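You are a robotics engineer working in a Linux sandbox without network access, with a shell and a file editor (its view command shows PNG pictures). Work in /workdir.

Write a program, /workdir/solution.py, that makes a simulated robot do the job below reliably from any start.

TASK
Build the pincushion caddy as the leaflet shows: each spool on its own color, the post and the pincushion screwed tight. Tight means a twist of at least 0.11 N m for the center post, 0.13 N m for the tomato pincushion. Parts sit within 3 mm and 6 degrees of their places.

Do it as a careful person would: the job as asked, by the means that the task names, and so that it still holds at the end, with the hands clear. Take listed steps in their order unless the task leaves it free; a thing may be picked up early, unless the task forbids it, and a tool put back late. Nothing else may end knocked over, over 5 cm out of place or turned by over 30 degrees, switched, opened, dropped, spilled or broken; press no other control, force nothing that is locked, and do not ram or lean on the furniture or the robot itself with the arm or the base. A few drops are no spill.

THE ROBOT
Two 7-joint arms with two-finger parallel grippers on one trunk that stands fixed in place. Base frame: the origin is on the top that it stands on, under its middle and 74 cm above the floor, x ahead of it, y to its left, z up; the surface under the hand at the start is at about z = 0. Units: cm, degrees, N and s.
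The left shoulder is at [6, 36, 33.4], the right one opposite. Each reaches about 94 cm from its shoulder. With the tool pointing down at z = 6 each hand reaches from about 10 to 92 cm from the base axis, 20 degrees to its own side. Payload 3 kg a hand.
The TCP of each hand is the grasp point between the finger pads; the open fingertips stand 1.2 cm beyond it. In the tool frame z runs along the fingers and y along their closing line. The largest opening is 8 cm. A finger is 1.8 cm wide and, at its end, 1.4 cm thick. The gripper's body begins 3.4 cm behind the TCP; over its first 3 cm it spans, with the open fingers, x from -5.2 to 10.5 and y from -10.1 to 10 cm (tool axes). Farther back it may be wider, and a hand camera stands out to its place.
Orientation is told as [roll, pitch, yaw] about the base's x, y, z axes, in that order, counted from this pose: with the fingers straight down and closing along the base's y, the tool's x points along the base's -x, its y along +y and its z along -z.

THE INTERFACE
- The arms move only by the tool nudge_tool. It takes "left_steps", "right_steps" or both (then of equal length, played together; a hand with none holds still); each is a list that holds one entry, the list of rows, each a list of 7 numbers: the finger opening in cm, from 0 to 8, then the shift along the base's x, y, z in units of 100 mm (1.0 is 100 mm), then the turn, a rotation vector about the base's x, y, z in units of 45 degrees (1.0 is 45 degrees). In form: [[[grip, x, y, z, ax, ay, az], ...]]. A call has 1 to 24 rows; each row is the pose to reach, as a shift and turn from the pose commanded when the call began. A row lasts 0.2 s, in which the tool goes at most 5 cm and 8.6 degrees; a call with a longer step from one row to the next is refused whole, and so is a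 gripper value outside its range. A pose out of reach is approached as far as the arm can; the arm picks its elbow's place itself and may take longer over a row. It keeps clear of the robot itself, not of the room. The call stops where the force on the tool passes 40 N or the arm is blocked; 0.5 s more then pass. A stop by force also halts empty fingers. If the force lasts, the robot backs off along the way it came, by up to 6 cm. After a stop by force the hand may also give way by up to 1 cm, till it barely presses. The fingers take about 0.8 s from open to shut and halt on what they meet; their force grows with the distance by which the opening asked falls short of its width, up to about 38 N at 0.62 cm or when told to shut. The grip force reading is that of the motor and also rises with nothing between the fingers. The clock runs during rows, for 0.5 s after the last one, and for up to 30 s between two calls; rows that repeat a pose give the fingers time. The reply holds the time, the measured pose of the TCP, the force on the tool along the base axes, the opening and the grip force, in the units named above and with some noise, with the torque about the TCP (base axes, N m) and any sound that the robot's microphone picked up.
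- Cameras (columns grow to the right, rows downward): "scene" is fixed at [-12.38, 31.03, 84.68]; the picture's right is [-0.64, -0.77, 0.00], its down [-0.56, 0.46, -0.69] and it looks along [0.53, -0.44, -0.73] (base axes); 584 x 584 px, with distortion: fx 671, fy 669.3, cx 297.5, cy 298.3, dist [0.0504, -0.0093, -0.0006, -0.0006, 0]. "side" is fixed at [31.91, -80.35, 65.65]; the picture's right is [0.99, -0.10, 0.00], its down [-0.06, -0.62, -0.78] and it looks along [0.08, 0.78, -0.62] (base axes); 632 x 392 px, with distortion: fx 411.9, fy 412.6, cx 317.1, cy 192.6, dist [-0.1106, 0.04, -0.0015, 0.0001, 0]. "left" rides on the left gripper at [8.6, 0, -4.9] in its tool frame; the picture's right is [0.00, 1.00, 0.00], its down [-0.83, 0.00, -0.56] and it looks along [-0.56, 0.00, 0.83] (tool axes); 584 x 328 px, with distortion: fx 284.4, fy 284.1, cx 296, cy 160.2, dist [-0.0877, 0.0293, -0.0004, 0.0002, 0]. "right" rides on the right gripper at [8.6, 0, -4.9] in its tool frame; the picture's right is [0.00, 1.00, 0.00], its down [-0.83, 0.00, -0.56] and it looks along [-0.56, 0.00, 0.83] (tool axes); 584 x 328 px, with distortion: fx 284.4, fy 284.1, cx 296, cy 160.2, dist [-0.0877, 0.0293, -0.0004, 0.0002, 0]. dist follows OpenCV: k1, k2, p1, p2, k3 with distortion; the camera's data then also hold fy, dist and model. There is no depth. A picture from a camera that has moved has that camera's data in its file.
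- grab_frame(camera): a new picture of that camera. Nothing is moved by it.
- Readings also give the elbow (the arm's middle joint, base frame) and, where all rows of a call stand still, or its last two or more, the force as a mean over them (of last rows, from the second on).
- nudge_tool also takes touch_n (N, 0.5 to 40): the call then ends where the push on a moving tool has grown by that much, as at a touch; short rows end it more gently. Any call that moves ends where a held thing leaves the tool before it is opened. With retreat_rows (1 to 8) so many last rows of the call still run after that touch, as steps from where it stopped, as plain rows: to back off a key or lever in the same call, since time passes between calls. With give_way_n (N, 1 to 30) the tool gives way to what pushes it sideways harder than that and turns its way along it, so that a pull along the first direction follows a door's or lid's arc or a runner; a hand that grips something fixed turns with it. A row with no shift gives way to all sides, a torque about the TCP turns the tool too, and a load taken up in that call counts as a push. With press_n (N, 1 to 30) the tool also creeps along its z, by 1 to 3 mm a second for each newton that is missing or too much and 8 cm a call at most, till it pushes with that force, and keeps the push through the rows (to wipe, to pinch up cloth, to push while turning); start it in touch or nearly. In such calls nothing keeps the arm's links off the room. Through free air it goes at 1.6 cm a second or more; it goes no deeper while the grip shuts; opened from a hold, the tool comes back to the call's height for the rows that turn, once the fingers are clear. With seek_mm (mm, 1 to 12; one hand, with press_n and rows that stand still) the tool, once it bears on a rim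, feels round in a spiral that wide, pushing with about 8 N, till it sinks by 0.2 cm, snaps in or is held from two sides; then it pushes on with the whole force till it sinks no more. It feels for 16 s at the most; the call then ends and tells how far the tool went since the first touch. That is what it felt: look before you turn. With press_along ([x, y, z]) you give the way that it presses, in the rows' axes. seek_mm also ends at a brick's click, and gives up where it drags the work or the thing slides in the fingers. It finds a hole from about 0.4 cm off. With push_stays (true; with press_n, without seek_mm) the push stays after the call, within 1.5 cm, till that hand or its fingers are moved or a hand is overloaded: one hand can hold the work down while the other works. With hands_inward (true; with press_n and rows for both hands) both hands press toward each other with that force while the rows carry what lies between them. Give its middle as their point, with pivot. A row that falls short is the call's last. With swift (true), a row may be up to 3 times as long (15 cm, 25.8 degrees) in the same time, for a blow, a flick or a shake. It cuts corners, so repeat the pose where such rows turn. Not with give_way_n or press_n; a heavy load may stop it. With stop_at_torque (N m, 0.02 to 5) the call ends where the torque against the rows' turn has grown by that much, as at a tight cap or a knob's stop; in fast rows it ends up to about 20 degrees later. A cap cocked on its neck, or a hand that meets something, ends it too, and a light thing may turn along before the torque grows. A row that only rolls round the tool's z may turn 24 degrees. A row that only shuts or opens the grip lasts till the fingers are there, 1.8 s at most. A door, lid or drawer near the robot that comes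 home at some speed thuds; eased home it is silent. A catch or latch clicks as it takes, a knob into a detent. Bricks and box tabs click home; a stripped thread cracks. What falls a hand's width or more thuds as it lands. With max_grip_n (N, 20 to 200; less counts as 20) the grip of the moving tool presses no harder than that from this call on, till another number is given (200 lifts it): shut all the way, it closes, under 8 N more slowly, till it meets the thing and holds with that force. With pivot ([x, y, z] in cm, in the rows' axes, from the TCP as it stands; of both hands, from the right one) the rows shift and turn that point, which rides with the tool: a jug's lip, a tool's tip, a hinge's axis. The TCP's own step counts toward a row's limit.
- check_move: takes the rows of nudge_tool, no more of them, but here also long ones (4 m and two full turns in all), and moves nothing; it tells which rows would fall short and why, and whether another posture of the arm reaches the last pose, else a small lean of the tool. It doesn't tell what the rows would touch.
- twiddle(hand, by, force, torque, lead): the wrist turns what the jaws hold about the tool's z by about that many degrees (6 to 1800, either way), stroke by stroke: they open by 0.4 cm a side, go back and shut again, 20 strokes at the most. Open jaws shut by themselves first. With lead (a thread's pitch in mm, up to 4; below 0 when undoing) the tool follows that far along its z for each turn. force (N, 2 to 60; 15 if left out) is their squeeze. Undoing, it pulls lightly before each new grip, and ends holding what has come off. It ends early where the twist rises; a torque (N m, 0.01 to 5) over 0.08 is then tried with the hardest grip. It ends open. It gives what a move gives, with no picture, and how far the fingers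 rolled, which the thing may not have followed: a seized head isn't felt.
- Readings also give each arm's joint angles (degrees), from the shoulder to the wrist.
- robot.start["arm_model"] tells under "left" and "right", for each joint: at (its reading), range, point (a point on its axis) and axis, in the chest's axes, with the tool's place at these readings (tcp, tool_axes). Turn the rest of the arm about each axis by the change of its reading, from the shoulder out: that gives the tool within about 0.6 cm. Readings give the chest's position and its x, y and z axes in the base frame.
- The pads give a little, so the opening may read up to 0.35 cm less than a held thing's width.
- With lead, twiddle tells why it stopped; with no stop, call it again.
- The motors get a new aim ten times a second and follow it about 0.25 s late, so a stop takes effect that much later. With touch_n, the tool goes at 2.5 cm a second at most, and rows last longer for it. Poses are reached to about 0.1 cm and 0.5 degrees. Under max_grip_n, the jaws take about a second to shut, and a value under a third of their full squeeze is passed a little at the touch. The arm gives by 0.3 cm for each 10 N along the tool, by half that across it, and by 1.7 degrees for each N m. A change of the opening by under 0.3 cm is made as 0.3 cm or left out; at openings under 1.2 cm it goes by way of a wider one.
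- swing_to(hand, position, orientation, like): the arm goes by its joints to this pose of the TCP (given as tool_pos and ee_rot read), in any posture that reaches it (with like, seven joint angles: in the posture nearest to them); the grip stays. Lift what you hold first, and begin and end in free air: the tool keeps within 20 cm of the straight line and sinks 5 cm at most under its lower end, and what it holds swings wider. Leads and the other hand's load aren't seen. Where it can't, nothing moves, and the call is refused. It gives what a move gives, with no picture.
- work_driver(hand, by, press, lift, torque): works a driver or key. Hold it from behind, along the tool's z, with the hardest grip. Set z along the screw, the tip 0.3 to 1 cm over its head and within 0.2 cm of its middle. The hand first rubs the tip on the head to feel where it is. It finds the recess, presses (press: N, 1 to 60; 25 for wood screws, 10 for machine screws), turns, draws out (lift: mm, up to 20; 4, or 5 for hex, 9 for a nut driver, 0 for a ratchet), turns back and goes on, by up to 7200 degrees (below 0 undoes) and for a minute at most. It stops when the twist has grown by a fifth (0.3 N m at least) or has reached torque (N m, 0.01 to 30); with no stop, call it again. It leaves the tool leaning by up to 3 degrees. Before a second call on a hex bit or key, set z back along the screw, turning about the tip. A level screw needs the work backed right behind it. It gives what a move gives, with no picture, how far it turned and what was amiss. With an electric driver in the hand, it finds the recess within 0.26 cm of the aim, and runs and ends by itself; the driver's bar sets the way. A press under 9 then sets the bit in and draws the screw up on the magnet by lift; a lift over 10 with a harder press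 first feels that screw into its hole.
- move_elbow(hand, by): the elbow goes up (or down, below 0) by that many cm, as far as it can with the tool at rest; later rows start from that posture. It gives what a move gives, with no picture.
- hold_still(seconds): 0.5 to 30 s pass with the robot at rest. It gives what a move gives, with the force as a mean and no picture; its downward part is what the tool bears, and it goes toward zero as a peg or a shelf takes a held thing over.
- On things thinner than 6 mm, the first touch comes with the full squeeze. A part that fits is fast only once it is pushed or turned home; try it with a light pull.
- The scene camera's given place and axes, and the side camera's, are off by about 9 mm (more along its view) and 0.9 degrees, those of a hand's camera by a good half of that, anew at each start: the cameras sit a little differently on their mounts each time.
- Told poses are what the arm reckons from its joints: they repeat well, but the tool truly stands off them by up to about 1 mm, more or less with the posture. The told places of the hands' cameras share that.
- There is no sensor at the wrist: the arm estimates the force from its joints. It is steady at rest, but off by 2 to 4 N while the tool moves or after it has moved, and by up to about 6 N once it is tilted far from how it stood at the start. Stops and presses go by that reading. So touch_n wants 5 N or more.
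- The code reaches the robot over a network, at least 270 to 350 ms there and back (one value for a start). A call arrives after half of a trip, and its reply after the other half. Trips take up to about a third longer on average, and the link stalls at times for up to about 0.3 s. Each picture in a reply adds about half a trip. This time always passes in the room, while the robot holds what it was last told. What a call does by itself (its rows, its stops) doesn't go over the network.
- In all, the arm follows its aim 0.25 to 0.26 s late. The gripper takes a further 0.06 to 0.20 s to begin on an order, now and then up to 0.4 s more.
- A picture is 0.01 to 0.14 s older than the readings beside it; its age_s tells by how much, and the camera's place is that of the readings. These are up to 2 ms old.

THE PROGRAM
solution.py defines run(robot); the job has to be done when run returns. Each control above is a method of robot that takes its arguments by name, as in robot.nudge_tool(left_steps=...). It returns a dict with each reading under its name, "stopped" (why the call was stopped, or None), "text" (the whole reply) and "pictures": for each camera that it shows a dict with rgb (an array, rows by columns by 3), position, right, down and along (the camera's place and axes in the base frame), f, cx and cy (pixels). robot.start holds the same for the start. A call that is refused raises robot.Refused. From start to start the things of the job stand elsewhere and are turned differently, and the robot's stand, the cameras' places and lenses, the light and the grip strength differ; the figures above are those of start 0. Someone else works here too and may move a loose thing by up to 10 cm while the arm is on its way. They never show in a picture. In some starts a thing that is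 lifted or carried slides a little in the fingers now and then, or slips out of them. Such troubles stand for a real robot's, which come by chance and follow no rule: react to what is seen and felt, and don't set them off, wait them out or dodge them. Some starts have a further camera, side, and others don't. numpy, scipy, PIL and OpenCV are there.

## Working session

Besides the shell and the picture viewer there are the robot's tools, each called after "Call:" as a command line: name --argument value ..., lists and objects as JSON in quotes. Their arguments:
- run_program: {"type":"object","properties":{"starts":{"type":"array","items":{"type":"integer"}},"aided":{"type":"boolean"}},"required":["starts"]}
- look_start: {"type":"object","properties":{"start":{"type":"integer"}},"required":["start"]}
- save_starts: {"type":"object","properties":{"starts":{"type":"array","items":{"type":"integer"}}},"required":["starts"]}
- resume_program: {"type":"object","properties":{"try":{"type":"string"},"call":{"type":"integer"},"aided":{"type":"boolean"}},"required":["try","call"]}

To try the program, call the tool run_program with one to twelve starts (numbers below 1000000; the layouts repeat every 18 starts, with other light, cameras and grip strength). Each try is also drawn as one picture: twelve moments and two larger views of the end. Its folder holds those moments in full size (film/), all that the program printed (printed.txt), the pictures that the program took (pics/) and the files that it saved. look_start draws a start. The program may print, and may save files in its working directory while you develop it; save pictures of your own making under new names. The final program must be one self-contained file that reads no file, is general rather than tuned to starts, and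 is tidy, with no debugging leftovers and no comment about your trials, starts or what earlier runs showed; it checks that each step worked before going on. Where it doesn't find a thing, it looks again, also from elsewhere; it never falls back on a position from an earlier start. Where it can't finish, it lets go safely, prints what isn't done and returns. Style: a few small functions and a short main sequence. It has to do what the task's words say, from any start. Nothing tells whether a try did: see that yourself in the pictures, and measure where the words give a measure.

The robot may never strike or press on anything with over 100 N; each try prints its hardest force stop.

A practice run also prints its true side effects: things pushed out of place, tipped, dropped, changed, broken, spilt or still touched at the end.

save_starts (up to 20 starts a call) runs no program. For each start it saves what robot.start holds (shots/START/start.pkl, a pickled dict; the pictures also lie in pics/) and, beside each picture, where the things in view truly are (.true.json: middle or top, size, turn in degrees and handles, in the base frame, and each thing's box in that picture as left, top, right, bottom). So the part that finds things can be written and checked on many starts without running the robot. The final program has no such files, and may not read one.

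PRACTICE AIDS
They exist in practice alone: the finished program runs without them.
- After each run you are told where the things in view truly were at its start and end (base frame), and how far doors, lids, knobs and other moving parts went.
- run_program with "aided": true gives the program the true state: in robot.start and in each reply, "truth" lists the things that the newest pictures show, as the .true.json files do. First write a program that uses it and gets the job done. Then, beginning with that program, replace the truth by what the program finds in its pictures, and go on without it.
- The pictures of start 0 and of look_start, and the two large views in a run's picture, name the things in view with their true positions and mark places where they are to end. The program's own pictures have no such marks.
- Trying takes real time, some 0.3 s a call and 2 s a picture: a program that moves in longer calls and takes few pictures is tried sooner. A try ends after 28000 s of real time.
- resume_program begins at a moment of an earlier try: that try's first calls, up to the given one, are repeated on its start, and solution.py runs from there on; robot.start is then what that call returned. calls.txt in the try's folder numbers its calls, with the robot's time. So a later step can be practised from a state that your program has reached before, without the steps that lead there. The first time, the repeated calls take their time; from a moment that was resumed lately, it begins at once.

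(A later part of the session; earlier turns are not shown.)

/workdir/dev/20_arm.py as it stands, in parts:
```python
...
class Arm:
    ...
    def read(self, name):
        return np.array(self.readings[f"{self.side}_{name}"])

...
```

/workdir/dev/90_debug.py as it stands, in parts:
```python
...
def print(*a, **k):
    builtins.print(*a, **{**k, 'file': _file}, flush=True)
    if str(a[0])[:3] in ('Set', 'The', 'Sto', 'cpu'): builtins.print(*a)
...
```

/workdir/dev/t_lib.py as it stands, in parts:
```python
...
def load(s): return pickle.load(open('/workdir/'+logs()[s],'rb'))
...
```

```bash
cd /workdir && cat dev/90_debug.py build.sh dev/q.sh dev/p.sh dev/ed.py
```

```text
# ---- debugging hooks
import pickle, time, traceback
np.set_printoptions(suppress=True, precision=2, linewidth=190)
import builtins
_file = open('debug.txt', 'w')
def print(*a, **k):
    builtins.print(*a, **{**k, 'file': _file}, flush=True)
    if str(a[0])[:3] in ('Set', 'The', 'Sto', 'cpu'): builtins.print(*a)
LOG = []; STATE = dict(truth=[], n=0)
def p6(T): return f"{T[:3,3].round(2)} tilt {tilt_of(T):.1f}"
def now(): return STATE['bench'].arm.readings['time_s']
_share, _refine = colour_share, refine
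def colour_share(*a, **k):
    r = _share(*a, **k); STATE.setdefault('q', []).append(f"{STATE.get('fit', 0):.2f}/{r:.2f}"); return r
def refine(*a, **k):
    r = _refine(*a, **k); STATE['fit'] = r[1]; return r
def report(self, part, views, before, T, held, parts):
    STATE['n'] += 1; tag = f"  [{STATE['n']} {now():.0f}s] {'held' if held else 'find' if len(views) == 1 else 'map'} {part.name[:6]}"
    R = T if T is not None else before; t = None
    if R is not None and len(views) == 1:
        key = part.name.split()[-1]; tr = [t for t in STATE['truth'] if key in t['name']]
        t = min(tr, key=lambda t: norm(t['centre'] - R[:3, 3])) if tr else None
    err = f"err {(R[:3,3] - t['centre']) @ views[0].tool[:3,:3]}/{t['tilt']}" if t else ''
    moved = f"moved {(T - before)[:3,3] @ views[0].tool[:3,:3]}" if before is not None and T is not None and len(views) == 1 else ''
    print(tag, 'NONE' if T is None else p6(T), *STATE['q'], err, moved)
    if len(views) == 1 or T is None:
        v = views[-1]
        LOG.append(dict(n=STATE['n'], part=part.name, held=held, pic=v.picture, tool=v.tool, mount=v.mount, opening=v.opening, white=self.arm.white, T=R, before=before, base=self.base, truth=t, leaflet=self.leaflet, parts=parts))
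def snapshot(self): return [(None if p.T is None else p.T.copy(), p.done, p.seat) for p in self.parts]
_fit, _find = Bench.fit, Bench.find
def fit(self, part, views, spread, *a):
    before = part.T; STATE['q'] = []
    T = _fit(self, part, views, spread, *a)
    if spread[:3].min() < 0.1: report(self, part, views, before, T, True, snapshot(self))
    return T
def find(self, part, views, anywhere=False):
    before = part.T; parts = snapshot(self)
    try: _find(self, part, views, anywhere)
    finally: report(self, part, views, before, part.T, False, parts)
Bench.fit, Bench.find = fit, find
_go = Arm.go
def go(self, goal, step=2.0, **k):
    r = _go(self, goal, step, **k)
    if r > 0.35 and step > 1 and self.tool[2, 3] < 38: print(f"     go left {r:.2f} at {self.tool[:3,3]} F {self.read('contact_force')} q {np.degrees(self.joints).round()}", (self.readings['stopped'] or '')[:70])
    return r
Arm.go = go
_vinit = View.__init__
def vinit(self, picture, *a): _vinit(self, picture, *a); self.picture = picture
View.__init__ = vinit
_follow = Bench.follow_base
def follow(self, views):
    b = self.base
    try: _follow(self, views)
    finally:
        if STATE['fit'] < 0.8 or norm((b - self.base)[:3, 3]) > 0.1: print(f"     base {self.base[:3,3]} yaw {np.degrees(np.arctan2(self.base[1,0], self.base[0,0])):.1f} fit {STATE['fit']:.2f}")
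Bench.follow_base = follow
_cal = Bench.calibrate
def cal(self, arm):
    m = arm.mount; r = _cal(self, arm); print(arm.side, 'mount', (inv(m) @ arm.mount)[:3, 3], 'fit', round(STATE['fit'], 2), 'base', self.base[:3, 3], 'leaflet', self.leaflet[:3, 3], len(r)); return r
Bench.calibrate = cal
_binit = Bench.__init__
class Spy:
    def __init__(s, r): s.r = r
    def __getattr__(s, n):
        f = getattr(s.r, n)
        if n != 'grab_frame': return f
        def g(**k):
            r = f(**k); STATE['truth'] = r.get('truth', []); return r
        return g
def binit(self, robot): _binit(self, Spy(robot)); STATE['bench'] = self
Bench.__init__ = binit
_carry = carry
def carry(bench, part, option, put):
    k = [i for i, g in enumerate(part.grips) if g is option[2]][0]
    print(f"carry {part.name} {put.__name__} {option[1].side} grip {k} cost {option[0]:.1f} to {p6(option[5])}"); return _carry(bench, part, option, put)
_lower = lower
def lower(bench, part, goal, height):
    f = bench.arm.read('contact_force'); r = _lower(bench, part, goal, height); print(f"     lower to {height:.2f}: left {r:.2f} dF {bench.arm.read('contact_force') - f}", (bench.arm.readings['stopped'] or '')[:40]); return r
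_stroke = stroke
def stroke(arm, part, angle, **k):
    r = _stroke(arm, part, angle, **k); print(f"{angle}:{np.inf if r == STOP_TWIST else r:.2f}", end=' '); return r
_shut = shut_on
def shut_on(arm, part, width, force):
    try: _shut(arm, part, width, force)
    finally:
        if force == LIGHT_GRIP: print('     width', arm.read('gripper_width'), arm.read('grip_force'))
CHAOS = 0.25
_travel = Bench.travel
def travel(self, arm, posture, without=None):
    rng = STATE.setdefault('rng', np.random.default_rng(int(1000 * arm.tool[0, 3]) % 9973))
    if without is not None and not self.setbacks and rng.random() < CHAOS:
        u = rng.random()
        with contextlib.suppress(NoWay): _travel(self, arm, arm.joints * (1 - u) + u * posture, without)
        arm.fingers(8); arm.fingers(0); raise Setback(f"chaos at {arm.tool[:3, 3].round()}")
    _travel(self, arm, posture, without)
Bench.travel = travel
_shove = shove
def shove(bench, part):
    print('Setback: shove', p6(part.T), end=' '); print(_shove(bench, part))
FORCE = True
_advance = advance
def advance(bench, part):
    first = FORCE and not STATE.get(part.name); STATE[part.name] = True
    if first and part.name == 'pincushion' and tilt_of(part.T) < 5:
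        option = plan(bench, part, part.grips[4:5], np.array([raised(T, 4.5) for T in free_spots(bench, part, -112)]))
        def dump(bench, part, goal): bench.arm.go(goal @ inv(bench.arm.holding)); bench.arm.fingers(8); bench.arm.fingers(0); raise Setback('dumped')
        if option: carry(bench, part, option, dump)
    if first and 20 < tilt_of(part.T) < 160:
        bench.inspect(part); shove(bench, part); raise Setback('shoved')
    _advance(bench, part)
_run = run
def run(robot):
    t0 = time.process_time()
    try: _run(robot)
    except Exception: print('The crash', traceback.format_exc())
    pickle.dump(LOG, open('log.pkl', 'wb'))
    print('cpu', round(time.process_time() - t0), 'robot', now())
#!/bin/sh
cd /workdir; cat dev/[1-6]0_*.py ${1:+dev/90_debug.py} > solution.py; python3 -m py_compile solution.py; wc -l solution.py
#!/bin/sh
# the main events of runs
for r in "$@"; do echo "== $r"; grep -E "go left|carry|Setback|Stopped|tight|crash|^[0-9]+:" /workdir/runs/$r/debug.txt | sed -E 's/90:-?0\.0[0-9] /./g; s/90:inf 8:-?0\.0[0-4] /x/g; s/  \[[0-9]+ .*//; s/^carry (....).* set_on (.).* grip ([0-9]+) .*/\1>\2\3/; s/^carry (....).* set_down (.).* grip ([0-9]+) cost ([0-9.]+) .*tilt ([0-9]+).*/\1_\2\3(\4,\5)/; s/^The .* is tight.*//' | cut -c1-170 | tr '\n' ' '; echo; done
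#!/bin/sh
# compact log: drops the survey lines
grep -vE "s\] map .*tilt" /workdir/runs/$1/debug.txt | cut -c1-${2:-200}
def sub(p,old,new):
    s=open(p).read(); assert s.count(old)==1,(p,old,s.count(old)); open(p,'w').write(s.replace(old,new))
def between(p,a,b,new):
    s=open(p).read(); i=s.index(a); j=s.index(b,i) if b else len(s); open(p,'w').write(s[:i]+new+s[j:])
G,A,S,V,B,W,D=[f'/workdir/dev/{n}.py' for n in ('10_geometry','20_arm','30_shapes','40_vision','50_bench','60_work','90_debug')]
```

```bash
cd /workdir && sh dev/p.sh 034_start69 190 | head -80; ls runs/034_start69; cat runs/034_start69/printed.txt | tail -20
```

```text
left mount [ 0.32 -0.5  -0.19] fit 0.99 base [32.   -4.06  1.7 ] leaflet [59.18 -6.87 13.3 ] 5
right mount [0.23 0.46 0.31] fit 0.98 base [31.99 -4.    1.7 ] leaflet [58.38 -6.78 13.3 ] 5
Setback: shove [ 14.02 -19.81   1.09] tilt 90.0 True
Setback: shoved.
carry center post set_down left grip 7 cost 5.2 to [52.29 26.27  1.09] tilt 90.0
  [24 323s] find center [ 15.6  -14.74   1.09] tilt 90.0 0.66/0.86 0.55/0.84 err [-0.02 -0.03  0.01]/90 moved [ 0.09 -0.08  0.01]
  [25 330s] find center [ 15.62 -14.68   1.09] tilt 90.0 0.66/0.77 0.69/0.86 err [-0.01  0.02  0.01]/90 moved [ 0.02  0.05 -0.  ]
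     width 2.07 22.4
  [26 340s] held center [ 15.89 -14.14  15.1 ] tilt 90.1 0.66/0.45 0.66/0.50 err [-0.01 -0.04  0.  ]/90 moved [-0.05 -0.    0.03]
  [27 351s] held center [52.27 26.27 15.17] tilt 90.1 0.67/0.67 0.67/0.62 err [ 0.01  0.08 -0.07]/90 moved [ 0.03  0.01 -0.02]
     lower to -0.15: left 0.16 dF [1.  0.6 3.5] 
  [28 372s] find center [52.21 26.24  1.09] tilt 90.0 0.74/0.85 0.69/0.87 err [-0.04  0.04  0.01]/90 moved [-0.04 -0.13  0.01]
carry center post set_down left grip 3 cost 3.9 to [31.84 22.07  4.2 ] tilt 0.0
  [30 392s] find center [52.2  26.27  1.09] tilt 90.0 0.86/0.69 0.81/0.78 err [-0.02  0.01  0.03]/90 moved [-0.05 -0.01  0.03]
  [31 401s] find center NONE 0.07/-0.99 0.30/-0.63 err [-2.14 -7.71  1.25]/90 
Setback: the center post isn't where it was.
carry center post set_on left grip 0 cost 1.7 to [32.01 -4.07  4.91] tilt 0.0
  [39 465s] find center NONE 0.08/-0.22 0.25/0.60 err [ 0.13 -0.28 -3.44]/90 
Setback: the center post isn't where it was.
carry center post set_down left grip 6 cost 4.5 to [52.47 28.26  1.09] tilt 90.0
  [48 549s] find center [60.15 24.49  1.09] tilt 90.0 0.60/0.82 0.60/0.81 err [-0.04  0.03  0.01]/90 moved [ 0.03 -0.03 -0.  ]
  [49 557s] find center [60.18 24.45  1.11] tilt 90.0 0.61/0.83 0.63/0.84 err [-0.09  0.03 -0.  ]/90 moved [-0.05  0.   -0.01]
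     width 6.36 21.6
  [50 568s] held center [59.57 25.11 15.08] tilt 90.0 0.44/0.82 0.49/0.80 err [-0.11 -0.01  0.03]/90 moved [-0.06  0.01 -0.03]
  [51 577s] held center [52.43 28.26 15.11] tilt 90.1 0.67/0.80 0.65/0.80 err [ 0.03  0.04 -0.01]/91 moved [ 0.01  0.01 -0.  ]
     lower to -0.15: left 0.12 dF [0.2 0.5 0.3] 
  [52 598s] find center [52.21 28.27  1.09] tilt 90.0 0.69/0.82 0.67/0.78 err [0.11 0.03 0.01]/90 moved [-0.28  0.02 -0.03]
carry center post set_down left grip 1 cost 4.9 to [31.48 18.08  4.2 ] tilt 0.0
  [54 623s] find center [52.15 28.29  1.09] tilt 90.0 0.73/0.88 0.73/0.81 err [-0.   -0.05  0.02]/90 moved [0.   0.03 0.  ]
  [55 632s] find center [52.16 28.29  1.13] tilt 90.0 0.58/0.84 0.57/0.81 err [ 0.03 -0.06 -0.01]/90 moved [ 0.03 -0.02 -0.03]
     width 2.11 22.0
  [56 642s] held center [52.17 35.33 15.48] tilt 90.8 0.76/0.95 err [0.03 0.03 0.06]/90 moved [-0.03  0.    0.06]
  [57 654s] held center [31.45 18.04 15.19] tilt 1.0 0.75/0.90 0.75/0.85 err [-0.05 -0.01  0.07]/0 moved [-0.01  0.    0.01]
     lower to -0.15: left 0.14 dF [-1.1 -1.2  3.6] 
  [58 673s] find center [31.55 18.22  4.2 ] tilt 0.0 0.88/0.84 err [ 0.09 -0.02 -0.09]/0 moved [ 0.08  0.01 -0.1 ]
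carry center post set_on right grip 0 cost 1.5 to [32.   -4.07  4.93] tilt 0.0
  [59 691s] find center [31.45 18.16  4.2 ] tilt 0.0 0.86/0.78 err [-0.02 -0.07  0.  ]/0 moved [-0.12  0.02 -0.  ]
  [60 697s] find center [31.49 18.16  4.23] tilt 0.0 0.85/0.70 0.85/0.81 err [ 0.01 -0.06 -0.03]/0 moved [ 0.04  0.02 -0.03]
     width 2.11 21.8
  [61 707s] held center [31.49 18.13 14.69] tilt 0.9 0.88/0.81 err [-0.04  0.06  0.01]/0 moved [-0.06  0.    0.06]
  [62 713s] held center [31.98 -4.05 14.68] tilt 1.0 0.85/0.81 err [-0.06  0.02  0.02]/1 moved [ 0.01  0.   -0.01]
  [63 720s] held center [32.03 -4.01  6.68] tilt 0.3 0.87/0.76 err [ 0.01 -0.03  0.02]/1 moved [ 0.01 -0.   -0.01]
     lower to 0.35: left 0.13 dF [-0.6  0.3  1.2] stopped in row 12 (right hand): the forc
  [64 734s] find center [32.02 -4.    5.37] tilt 0.0 0.97/0.54 err [-0.   -0.02  0.03]/0 moved [ 0.03 -0.03  0.02]
  [65 743s] find center [32.01 -3.98  5.37] tilt 0.0 0.97/0.51 err [-0.02 -0.01  0.03]/0 moved [-0.02  0.01  0.  ]
  [66 750s] find center [31.98 -3.99  5.39] tilt 0.0 0.91/0.72 err [-0.02  0.02  0.01]/0 moved [ 0.01  0.03 -0.03]
90:0.00 90:-0.02 90:-0.01 90:0.00 90:-0.04 90:-0.03 90:-0.02 90:-0.05 90:0.00 90:-0.03 90:0.05 90:0.04 90:-0.03 90:-0.01 90:-0.01 90:inf 8:0.00 90:inf 8:0.18 8:0.21   [67 928s] find center [
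The center post is tight at 0.21 N m.
Setback: shove [20.91  4.79  1.79] tilt 90.0      go left 5.03 at [22.56  7.    2.65] F [ 2.2  0.5 -1.3] q [ 37.  18.  21. 152. -27.  32.   4.] stopped in row 2 (left hand): the force on the
False
Setback: shoved.
carry purple spool set_down left grip 3 cost 9.4 to [31.84 22.07  3.15] tilt 0.0
Setback: swing_to was refused: it found no way there; nothing moved.
carry purple spool set_down left grip 3 cost 9.4 to [31.31 16.09  3.15] tilt 0.0
Setback: swing_to was refused: it found no way there; nothing moved.
carry purple spool set_down right grip 6 cost 4.0 to [29.49 18.26  2.5 ] tilt 90.0
  [90 1222s] find purple [20.03  3.41  1.83] tilt 90.0 0.88/0.78 err [ 0.06  0.09 -0.12]/90 moved [-0.04 -0.07 -0.07]
  [91 1229s] find purple [20.03  3.46  1.77] tilt 90.0 0.96/0.84 err [ 0.04  0.04 -0.07]/90 moved [-0.01 -0.04  0.05]
     width 4.29 22.0
  [92 1239s] held purple [17.8   3.46 14.62] tilt 90.0 0.91/0.75 err [-0.    0.04 -0.02]/90 moved [-0.09  0.02  0.07]
  [93 1245s] held purple [29.46 18.38 14.66] tilt 90.1 0.90/0.81 err [ 0.02  0.04 -0.06]/90 moved [ 0.  0. -0.]
     lower to -0.15: left 0.14 dF [-2.  -0.5  3.5] 
  [94 1264s] find purple [29.51 18.5   2.49] tilt 90.0 0.92/0.80 err [ 0.1  -0.01 -0.09]/90 moved [-0.22 -0.04 -0.01]
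carry purple spool set_down right grip 3 cost 3.8 to [ 49.01 -37.44   2.15] tilt 0.0
  [96 1288s] find purple [29.6  18.56  2.49] tilt 90.0 0.90/0.73 err [ 0.04  0.04 -0.13]/90 moved [ 0.05 -0.05 -0.03]
  [97 1295s] find purple [29.67 18.56  2.49] tilt 90.0 0.69/0.49 0.70/0.57 err [ 0.1   0.04 -0.17]/90 moved [ 0.06 -0.   -0.03]
     width 2.93 22.1
  [98 1305s] held purple [34.56 18.57 15.38] tilt 91.6 0.64/0.64 0.47/0.51 err [-0.08  0.03 -0.05]/90 moved [-0.16  0.01  0.1 ]
  [99 1316s] held purple [ 49.05 -37.38  14.39] tilt 0.1 0.64/1.00 0.68/0.91 err [0.01 0.05 0.02]/179 moved [0.02 0.   0.03]
     lower to -0.15: left 0.15 dF [-0.1  1.5  4.6] 
  [100 1337s] find purple [ 49.04 -37.46   2.15] tilt 0.0 0.87/0.71 err [-0.02  0.04  0.06]/180 moved [0.02 0.02 0.01]
carry purple spool set_on right grip 0 cost 1.2 to [34.92 -1.27  3.82] tilt 0.0
  [101 1348s] find purple [ 49.04 -37.47   2.15] tilt 0.0 0.84/0.69 0.84/0.76 err [-0.03 -0.04  0.05]/180 moved [ 0.01 -0.    0.  ]
  [102 1355s] find purple [ 49.01 -37.47   2.15] tilt 0.0 0.76/0.80 0.75/0.78 err [-0.03 -0.01  0.05]/180 moved [0.01 0.03 0.  ]
     width 2.97 22.1
  [103 1366s] held purple [ 48.97 -37.47  14.49] tilt 1.6 0.78/0.76 0.76/0.74 err [-0.03  0.04  0.01]/180 moved [0.02 0.02 0.02]
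  [104 1373s] held purple [34.89 -1.23 14.55] tilt 1.9 0.73/0.81 0.78/0.82 err [-0.04  0.06 -0.05]/180 moved [-0.02  0.01  0.01]
     base [32.04 -3.96  1.69] yaw -0.4 fit 0.99
  [105 1379s] held purple [34.85 -1.18 10.13] tilt 0.3 0.78/0.81 0.77/0.78 err [-0.05 -0.02 -0.03]/178 moved [ 0.01 -0.   -0.01]
     lower to 4.55: left 0.04 dF [-0.7 -1.3 -0.1] 
calls.txt
debug.txt
film
film.png
log.pkl
pics
printed.txt
solution.py
Setback: shove [ 14.02 -19.81   1.09] tilt 90.0
Setback: shoved.
Setback: the center post isn't where it was.
Setback: the center post isn't where it was.
The center post is tight at 0.21 N m.
Setback: shove [20.91  4.79  1.79] tilt 90.0
Setback: shoved.
Setback: swing_to was refused: it found no way there; nothing moved.
Setback: swing_to was refused: it found no way there; nothing moved.
Setback: dumped.
The pincushion is tight at 0.33 N m.
The caddy is built.
cpu 631 robot 2271.8
```

```bash
cd /workdir && grep -nE "\[(3[0-9]|4[0-7]) " runs/034_start69/debug.txt | cut -c1-200; cat runs/034_start69/calls.txt | tail -5
```

```text
38:  [30 392s] find center [52.2  26.27  1.09] tilt 90.0 0.86/0.69 0.81/0.78 err [-0.02  0.01  0.03]/90 moved [-0.05 -0.01  0.03]
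39:  [31 401s] find center NONE 0.07/-0.99 0.30/-0.63 err [-2.14 -7.71  1.25]/90 
41:  [32 429s] map pincus [ 34.78 -32.79   3.1 ] tilt 0.0 0.78/0.66 0.78/0.67  
42:  [33 429s] map petal  [ 37.02 -23.11   2.43] tilt 0.0 0.90/0.99  
43:  [34 429s] map blue s [29.06  9.38  3.21] tilt 0.0 0.78/0.65 0.79/0.69  
44:  [35 429s] map pink s [40.82 12.64  3.22] tilt 0.0 0.88/0.75  
45:  [36 429s] map yellow [21.63 20.28  3.2 ] tilt 0.0 0.79/0.73 0.79/0.77  
46:  [37 429s] map purple [20.78  4.71  1.82] tilt 90.0 0.75/0.70 0.74/0.69  
47:  [38 429s] map center [59.81 24.42  4.54] tilt 0.0 0.31/0.51 0.43/0.66  
49:  [39 465s] find center NONE 0.08/-0.22 0.25/0.60 err [ 0.13 -0.28 -3.44]/90 
51:  [40 484s] map pincus [ 34.78 -32.78   3.1 ] tilt 0.0 0.77/0.63 0.76/0.65  
52:  [41 484s] map petal  [ 37.02 -23.13   2.42] tilt 0.0 0.87/1.00  
53:  [42 484s] map blue s [29.06  9.37  3.21] tilt 0.0 0.77/0.69 0.77/0.67  
54:  [43 484s] map pink s [40.78 12.6   3.29] tilt 0.0 0.87/0.74  
55:  [44 484s] map yellow [21.63 20.28  3.15] tilt 0.0 0.83/0.76 0.82/0.75  
56:  [45 484s] map purple [20.77  4.72  1.83] tilt 90.0 0.77/0.64 0.77/0.73  
57:  [46 484s] map center [58.19 23.28  3.24] tilt 90.0 0.79/0.64  
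58:  [47 527s] map center [60.19 24.49  1.09] tilt 90.0 0.08/-0.36 0.62/0.76  
942 2261.9 s nudge_tool
943 2263.2 s hold_still
944 2263.6 s grab_frame
945 2269.6 s swing_to
946 2271.8 s swing_to
```

View /workdir/runs/034_start69/film.png

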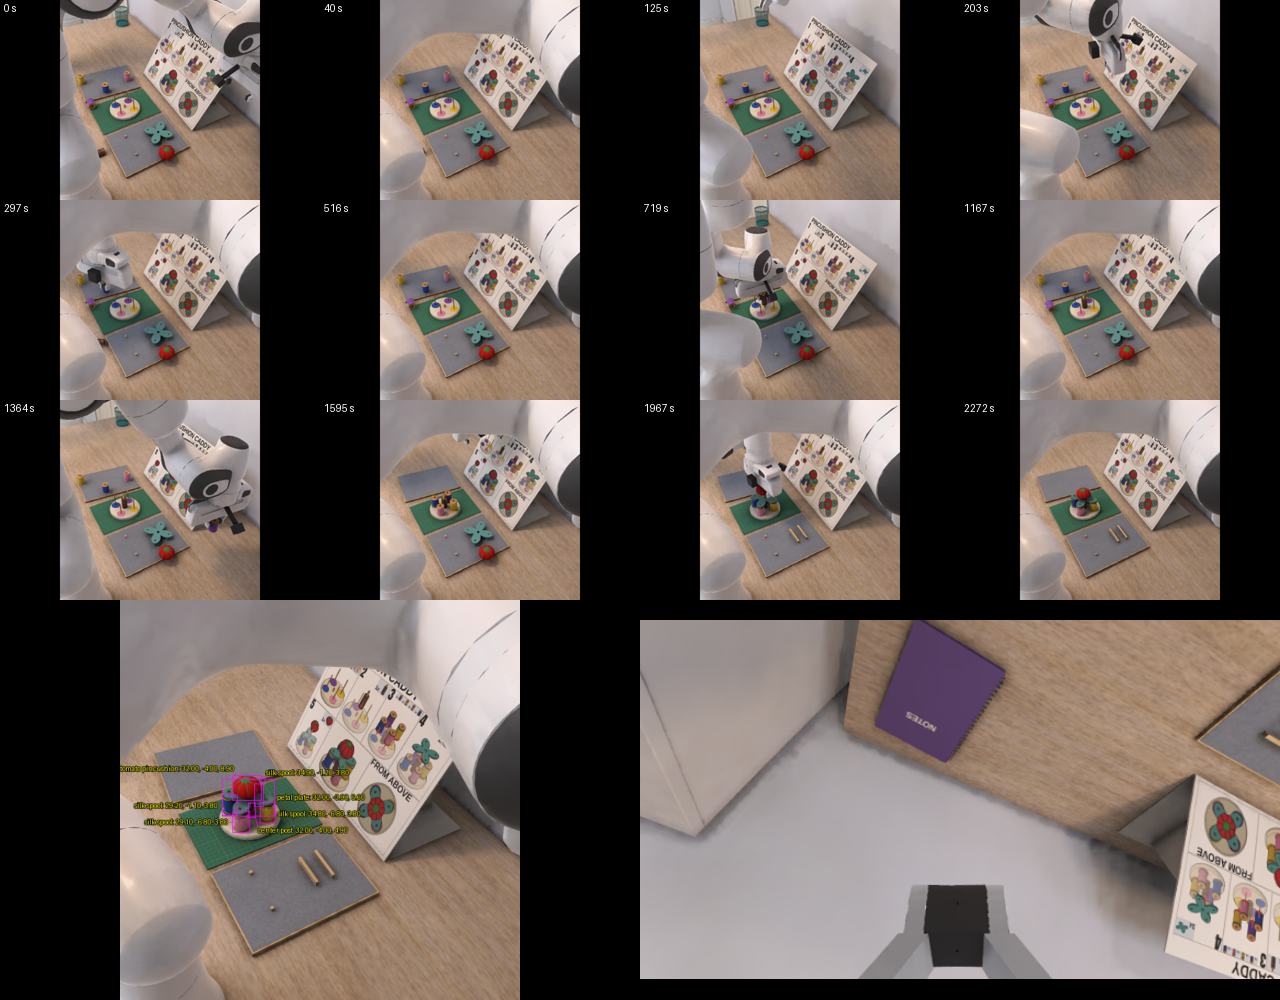

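```bash
cd /workdir && ls shots | tr '\n' ' '; python3 - <<'E'
import json,glob,collections
names=collections.defaultdict(list)
for f in glob.glob('shots/*/pics/*.true.json'):
    d=json.load(open(f))
    items=d if isinstance(d,list) else d.get('things',d)
    for t in items:
        names[t['name']].append((f.split('/')[1],t.get('centre')))
for n,v in names.items(): print(n,len(v),v[:3])
E
```

```text
0 1 10 11 12 13 14 15 16 17 2 3 4 5 6 7 8 9 silk spool 288 [('3', [34.2, 17.9, 3.2]), ('3', [16.3, 29.5, 3.2]), ('3', [33.4, 12.0, 3.2])]
petal plate 72 [('3', [27.0, -18.0, 2.5]), ('3', [27.0, -18.0, 2.5]), ('3', [27.0, -18.0, 2.5])]
center post 72 [('3', [17.7, -16.3, 4.2]), ('3', [17.7, -16.3, 4.2]), ('3', [17.7, -16.3, 4.2])]
tomato pincushion 72 [('3', [10.9, -22.5, 3.1]), ('3', [10.9, -22.5, 3.1]), ('3', [10.9, -22.5, 3.1])]
caddy leaflet 72 [('3', [51.3, 2.9, 13.3]), ('3', [51.3, 2.9, 13.3]), ('3', [51.3, 2.9, 13.3])]
caddy spool board 72 [('3', [22.0, 20.5, 0.5]), ('3', [22.0, 20.5, 0.5]), ('3', [22.0, 20.5, 0.5])]
caddy base 52 [('3', [22.0, 1.0, 3.8]), ('3', [22.0, 1.0, 3.8]), ('3', [22.0, 1.0, 3.8])]
caddy cutting mat 52 [('3', [22.0, 1.0, 0.2]), ('3', [22.0, 1.0, 0.2]), ('3', [22.0, 1.0, 0.2])]
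notebook 4 [('3', [48.5, -68.0, 0.7]), ('3', [48.5, -68.0, 0.7]), ('3', [48.5, -68.0, 0.7])]
caddy parts board 52 [('8', [32.0, -15.8, 1.1]), ('8', [32.0, -15.8, 1.1]), ('8', [32.0, -15.8, 1.1])]
```

```bash
cd /workdir && python3 - <<'E'
from PIL import Image
import glob,os
fs=[f'shots/{k}/pics/000_scene.png' for k in range(18)]
fs=[f for f in fs if os.path.exists(f)]
print(len(fs), os.listdir('shots/0/pics'))
W=330
m=Image.new('RGB',(W*6,W*3))
for i,f in enumerate(fs):
    m.paste(Image.open(f).convert('RGB').resize((W,W)),((i%6)*W,(i//6)*W))
m.save('view/a.png')
E
```

```text
18 ['000_scene.png', '000_left.json', '000_left.png', '000_side.true.json', '000_scene.json', '000_scene.true.json', '000_right.true.json', '000_right.png', '000_left.true.json', '000_side.json', '000_right.json', '000_side.png']
```

View /workdir/view/a.png

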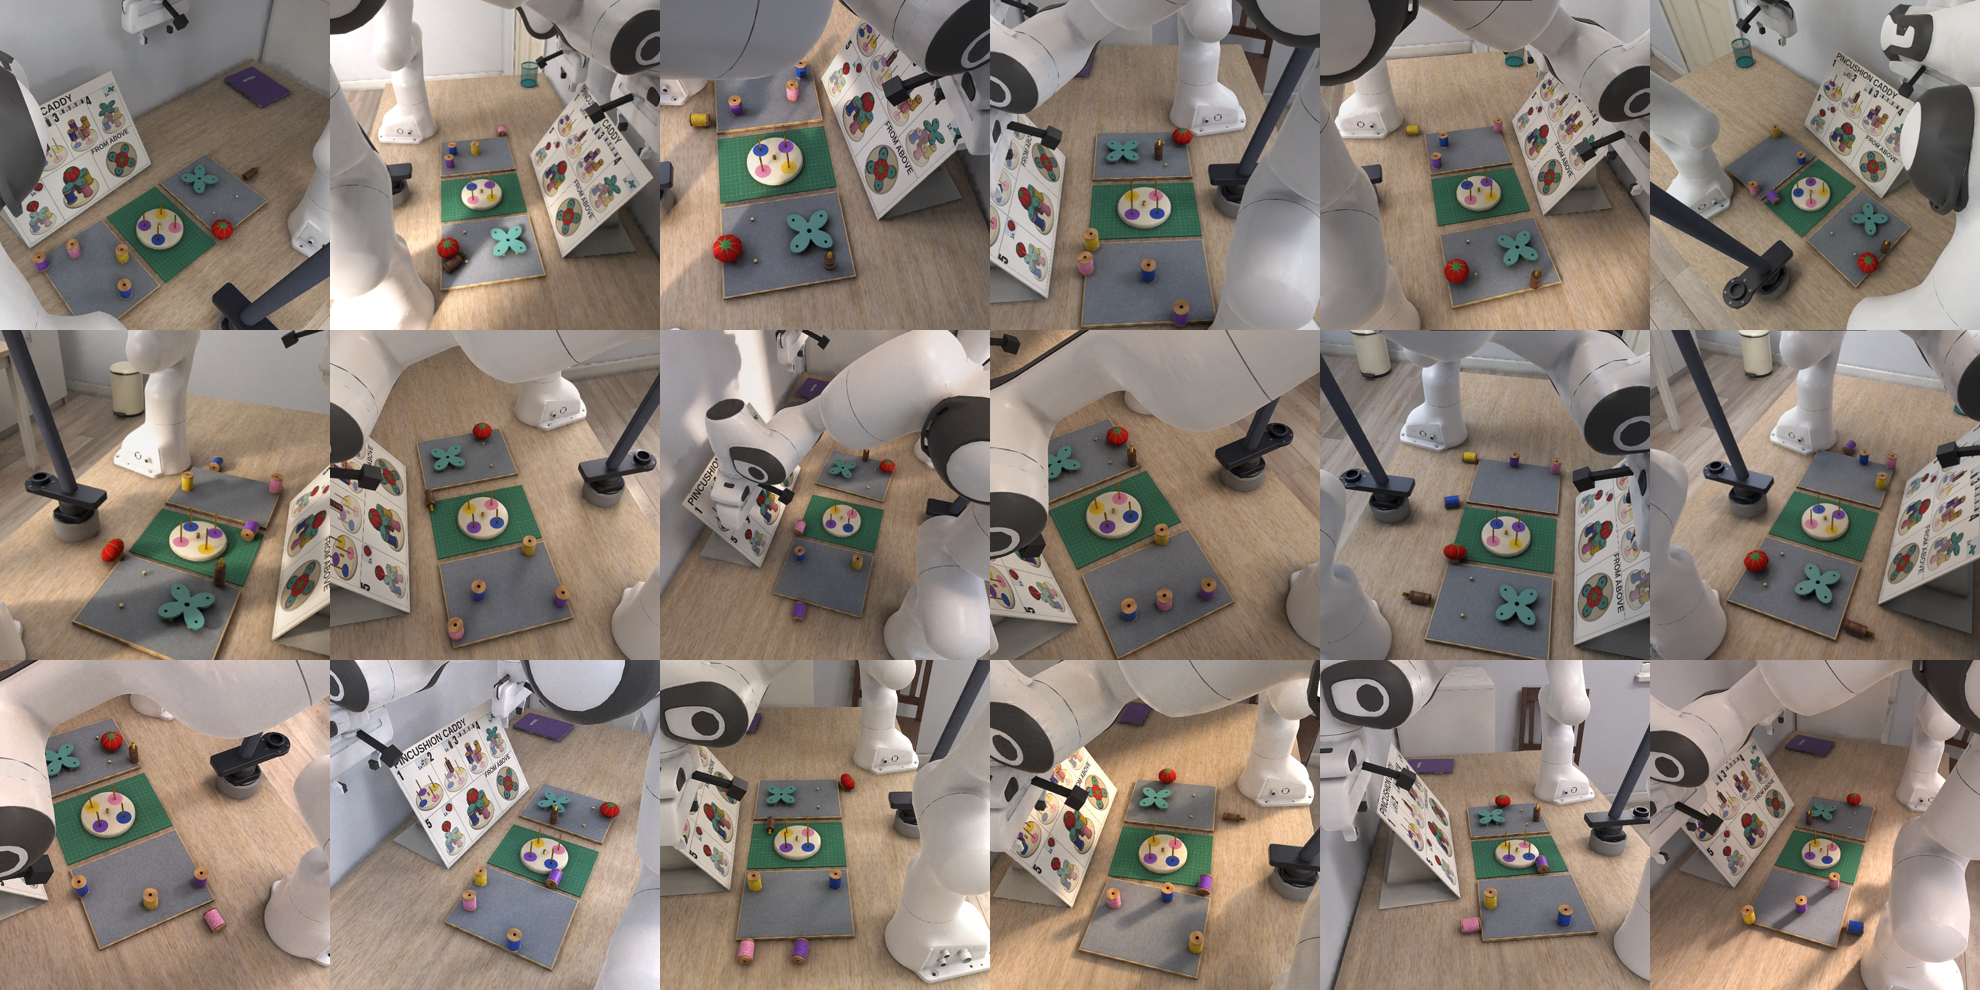

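```bash
cd /workdir && cp -r dev/[1-9]0_*.py /tmp/ 2>/dev/null; mkdir -p dev/v034 && cp dev/[1-9]0_*.py dev/v034/ && awk 'length>120 {print FILENAME":"FNR": "length": "$0}' dev/[1-6]0_*.py; python3 -m pyflakes --version 2>&1 | head -1; python3 - <<'E'
import ast,re,glob,collections
src=''.join(open(f).read() for f in sorted(glob.glob('/workdir/dev/[1-6]0_*.py')))
tree=ast.parse(src)
names=set()
for n in ast.walk(tree):
    if isinstance(n,(ast.FunctionDef,ast.ClassDef)): names.add(n.name)
    if isinstance(n,ast.Name) and isinstance(n.ctx,ast.Store): names.add(n.id)
    if isinstance(n,ast.Attribute) and isinstance(n.ctx,ast.Store): names.add(n.attr)
    if isinstance(n,ast.alias): names.add(n.asname or n.name)
print([n for n in names if len(re.findall(r'\b'+n+r'\b',src))<2])
fs=[(n.end_lineno-n.lineno+1,n.name,bool(ast.get_docstring(n))) for n in ast.walk(tree) if isinstance(n,ast.FunctionDef)]
print(len(fs),sorted(fs)[::-1][:15]); print([f[1] for f in fs if not f[2] and f[0]>5])
E
```

```text
dev/30_shapes.py:61: 130:                 creases += [around(point, side / rings, *pair, count=36) for pair in itertools.permutations(facets.apply(normal))]
dev/30_shapes.py:66: 124:             creases += [around(corners[k], (0, 2 * np.pi * corners[k, 0] / count, 0), *pair, count=count) for pair in pairs]
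dev/30_shapes.py:79: 123:     grid = itertools.product(*[np.arange(low + step / 2, high, step) for low, high in zip(outline.min(0), outline.max(0))])
dev/30_shapes.py:129: 122:     shape = lathe([(0, -2.1, "wood"), (1.25, -2.1, "wood"), *[(*at(a), "red") for a in np.linspace(-1.1, np.pi / 2, 19)]],
dev/30_shapes.py:137: 121:         shape += Shape(creases=np.hstack([points, np.gradient(points, axis=0), normals, -normals])).moved(frame(yaw=yaw))
dev/30_shapes.py:145: 126:     petal = np.column_stack([2.817 + 2.558 * np.cos(t), 1.575 * np.sin(t) * (1 + 0.129 * np.cos(t) * (1 - np.cos(t))), 0 * t])
dev/30_shapes.py:217: 129:             Part("pincushion", tomato_shape(), "red", tomato_grips, 7.25, 1.25, 0.75, 0.13, lobed=True, lying=(50, 86), doubt=8)]
dev/40_vision.py:39: 122:             off = (self.colours - np.float32(white + (*middle, brightness))) @ np.float32(np.linalg.cholesky(inv(spread)))
dev/40_vision.py:88: 127:         eyes, (points, _, first, second) = (inv(poses) @ self.camera)[:, :3, 3], shape.creases.reshape(-1, 4, 3).swapaxes(0, 1)
dev/40_vision.py:89: 123:         which, rows = np.nonzero((eyes @ first.T > (points * first).sum(1)) & (eyes @ second.T < (points * second).sum(1)))
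dev/40_vision.py:102: 123:         keep = (self.usable[self.index(pixels)] > 0) & ~self.hidden(apply(T, points), solids) & (norm(along, axis=1) > 0.2)
dev/50_bench.py:209: 121:             self.base = max((T @ frame(yaw=yaw) for yaw in (0, 90, 180, 270)), key=lambda T: T[:3, 0] @ self.base[:3, 0])
python3.13: No module named pyflakes
['__add__', 'tilt_of']
120 [(27, 'route', True), (24, 'lathe', True), (23, 'shove', True), (23, '__init__', False), (21, 'postures', True), (20, 'survey', True), (20, 'find', True), (20, 'edges', True), (20, 'carry', True), (20, 'calibrate', True), (19, 'set_on', True), (18, 'refine', True), (18, 'fit', True), (17, 'tomato_shape', True), (17, 'tighten', True)]
['plate_shape', 'pick', 'screw_down', 'install', 'get_ready', 'run', '__init__', 'call', '__init__', '__init__', 'project', '__init__', 'look']
```

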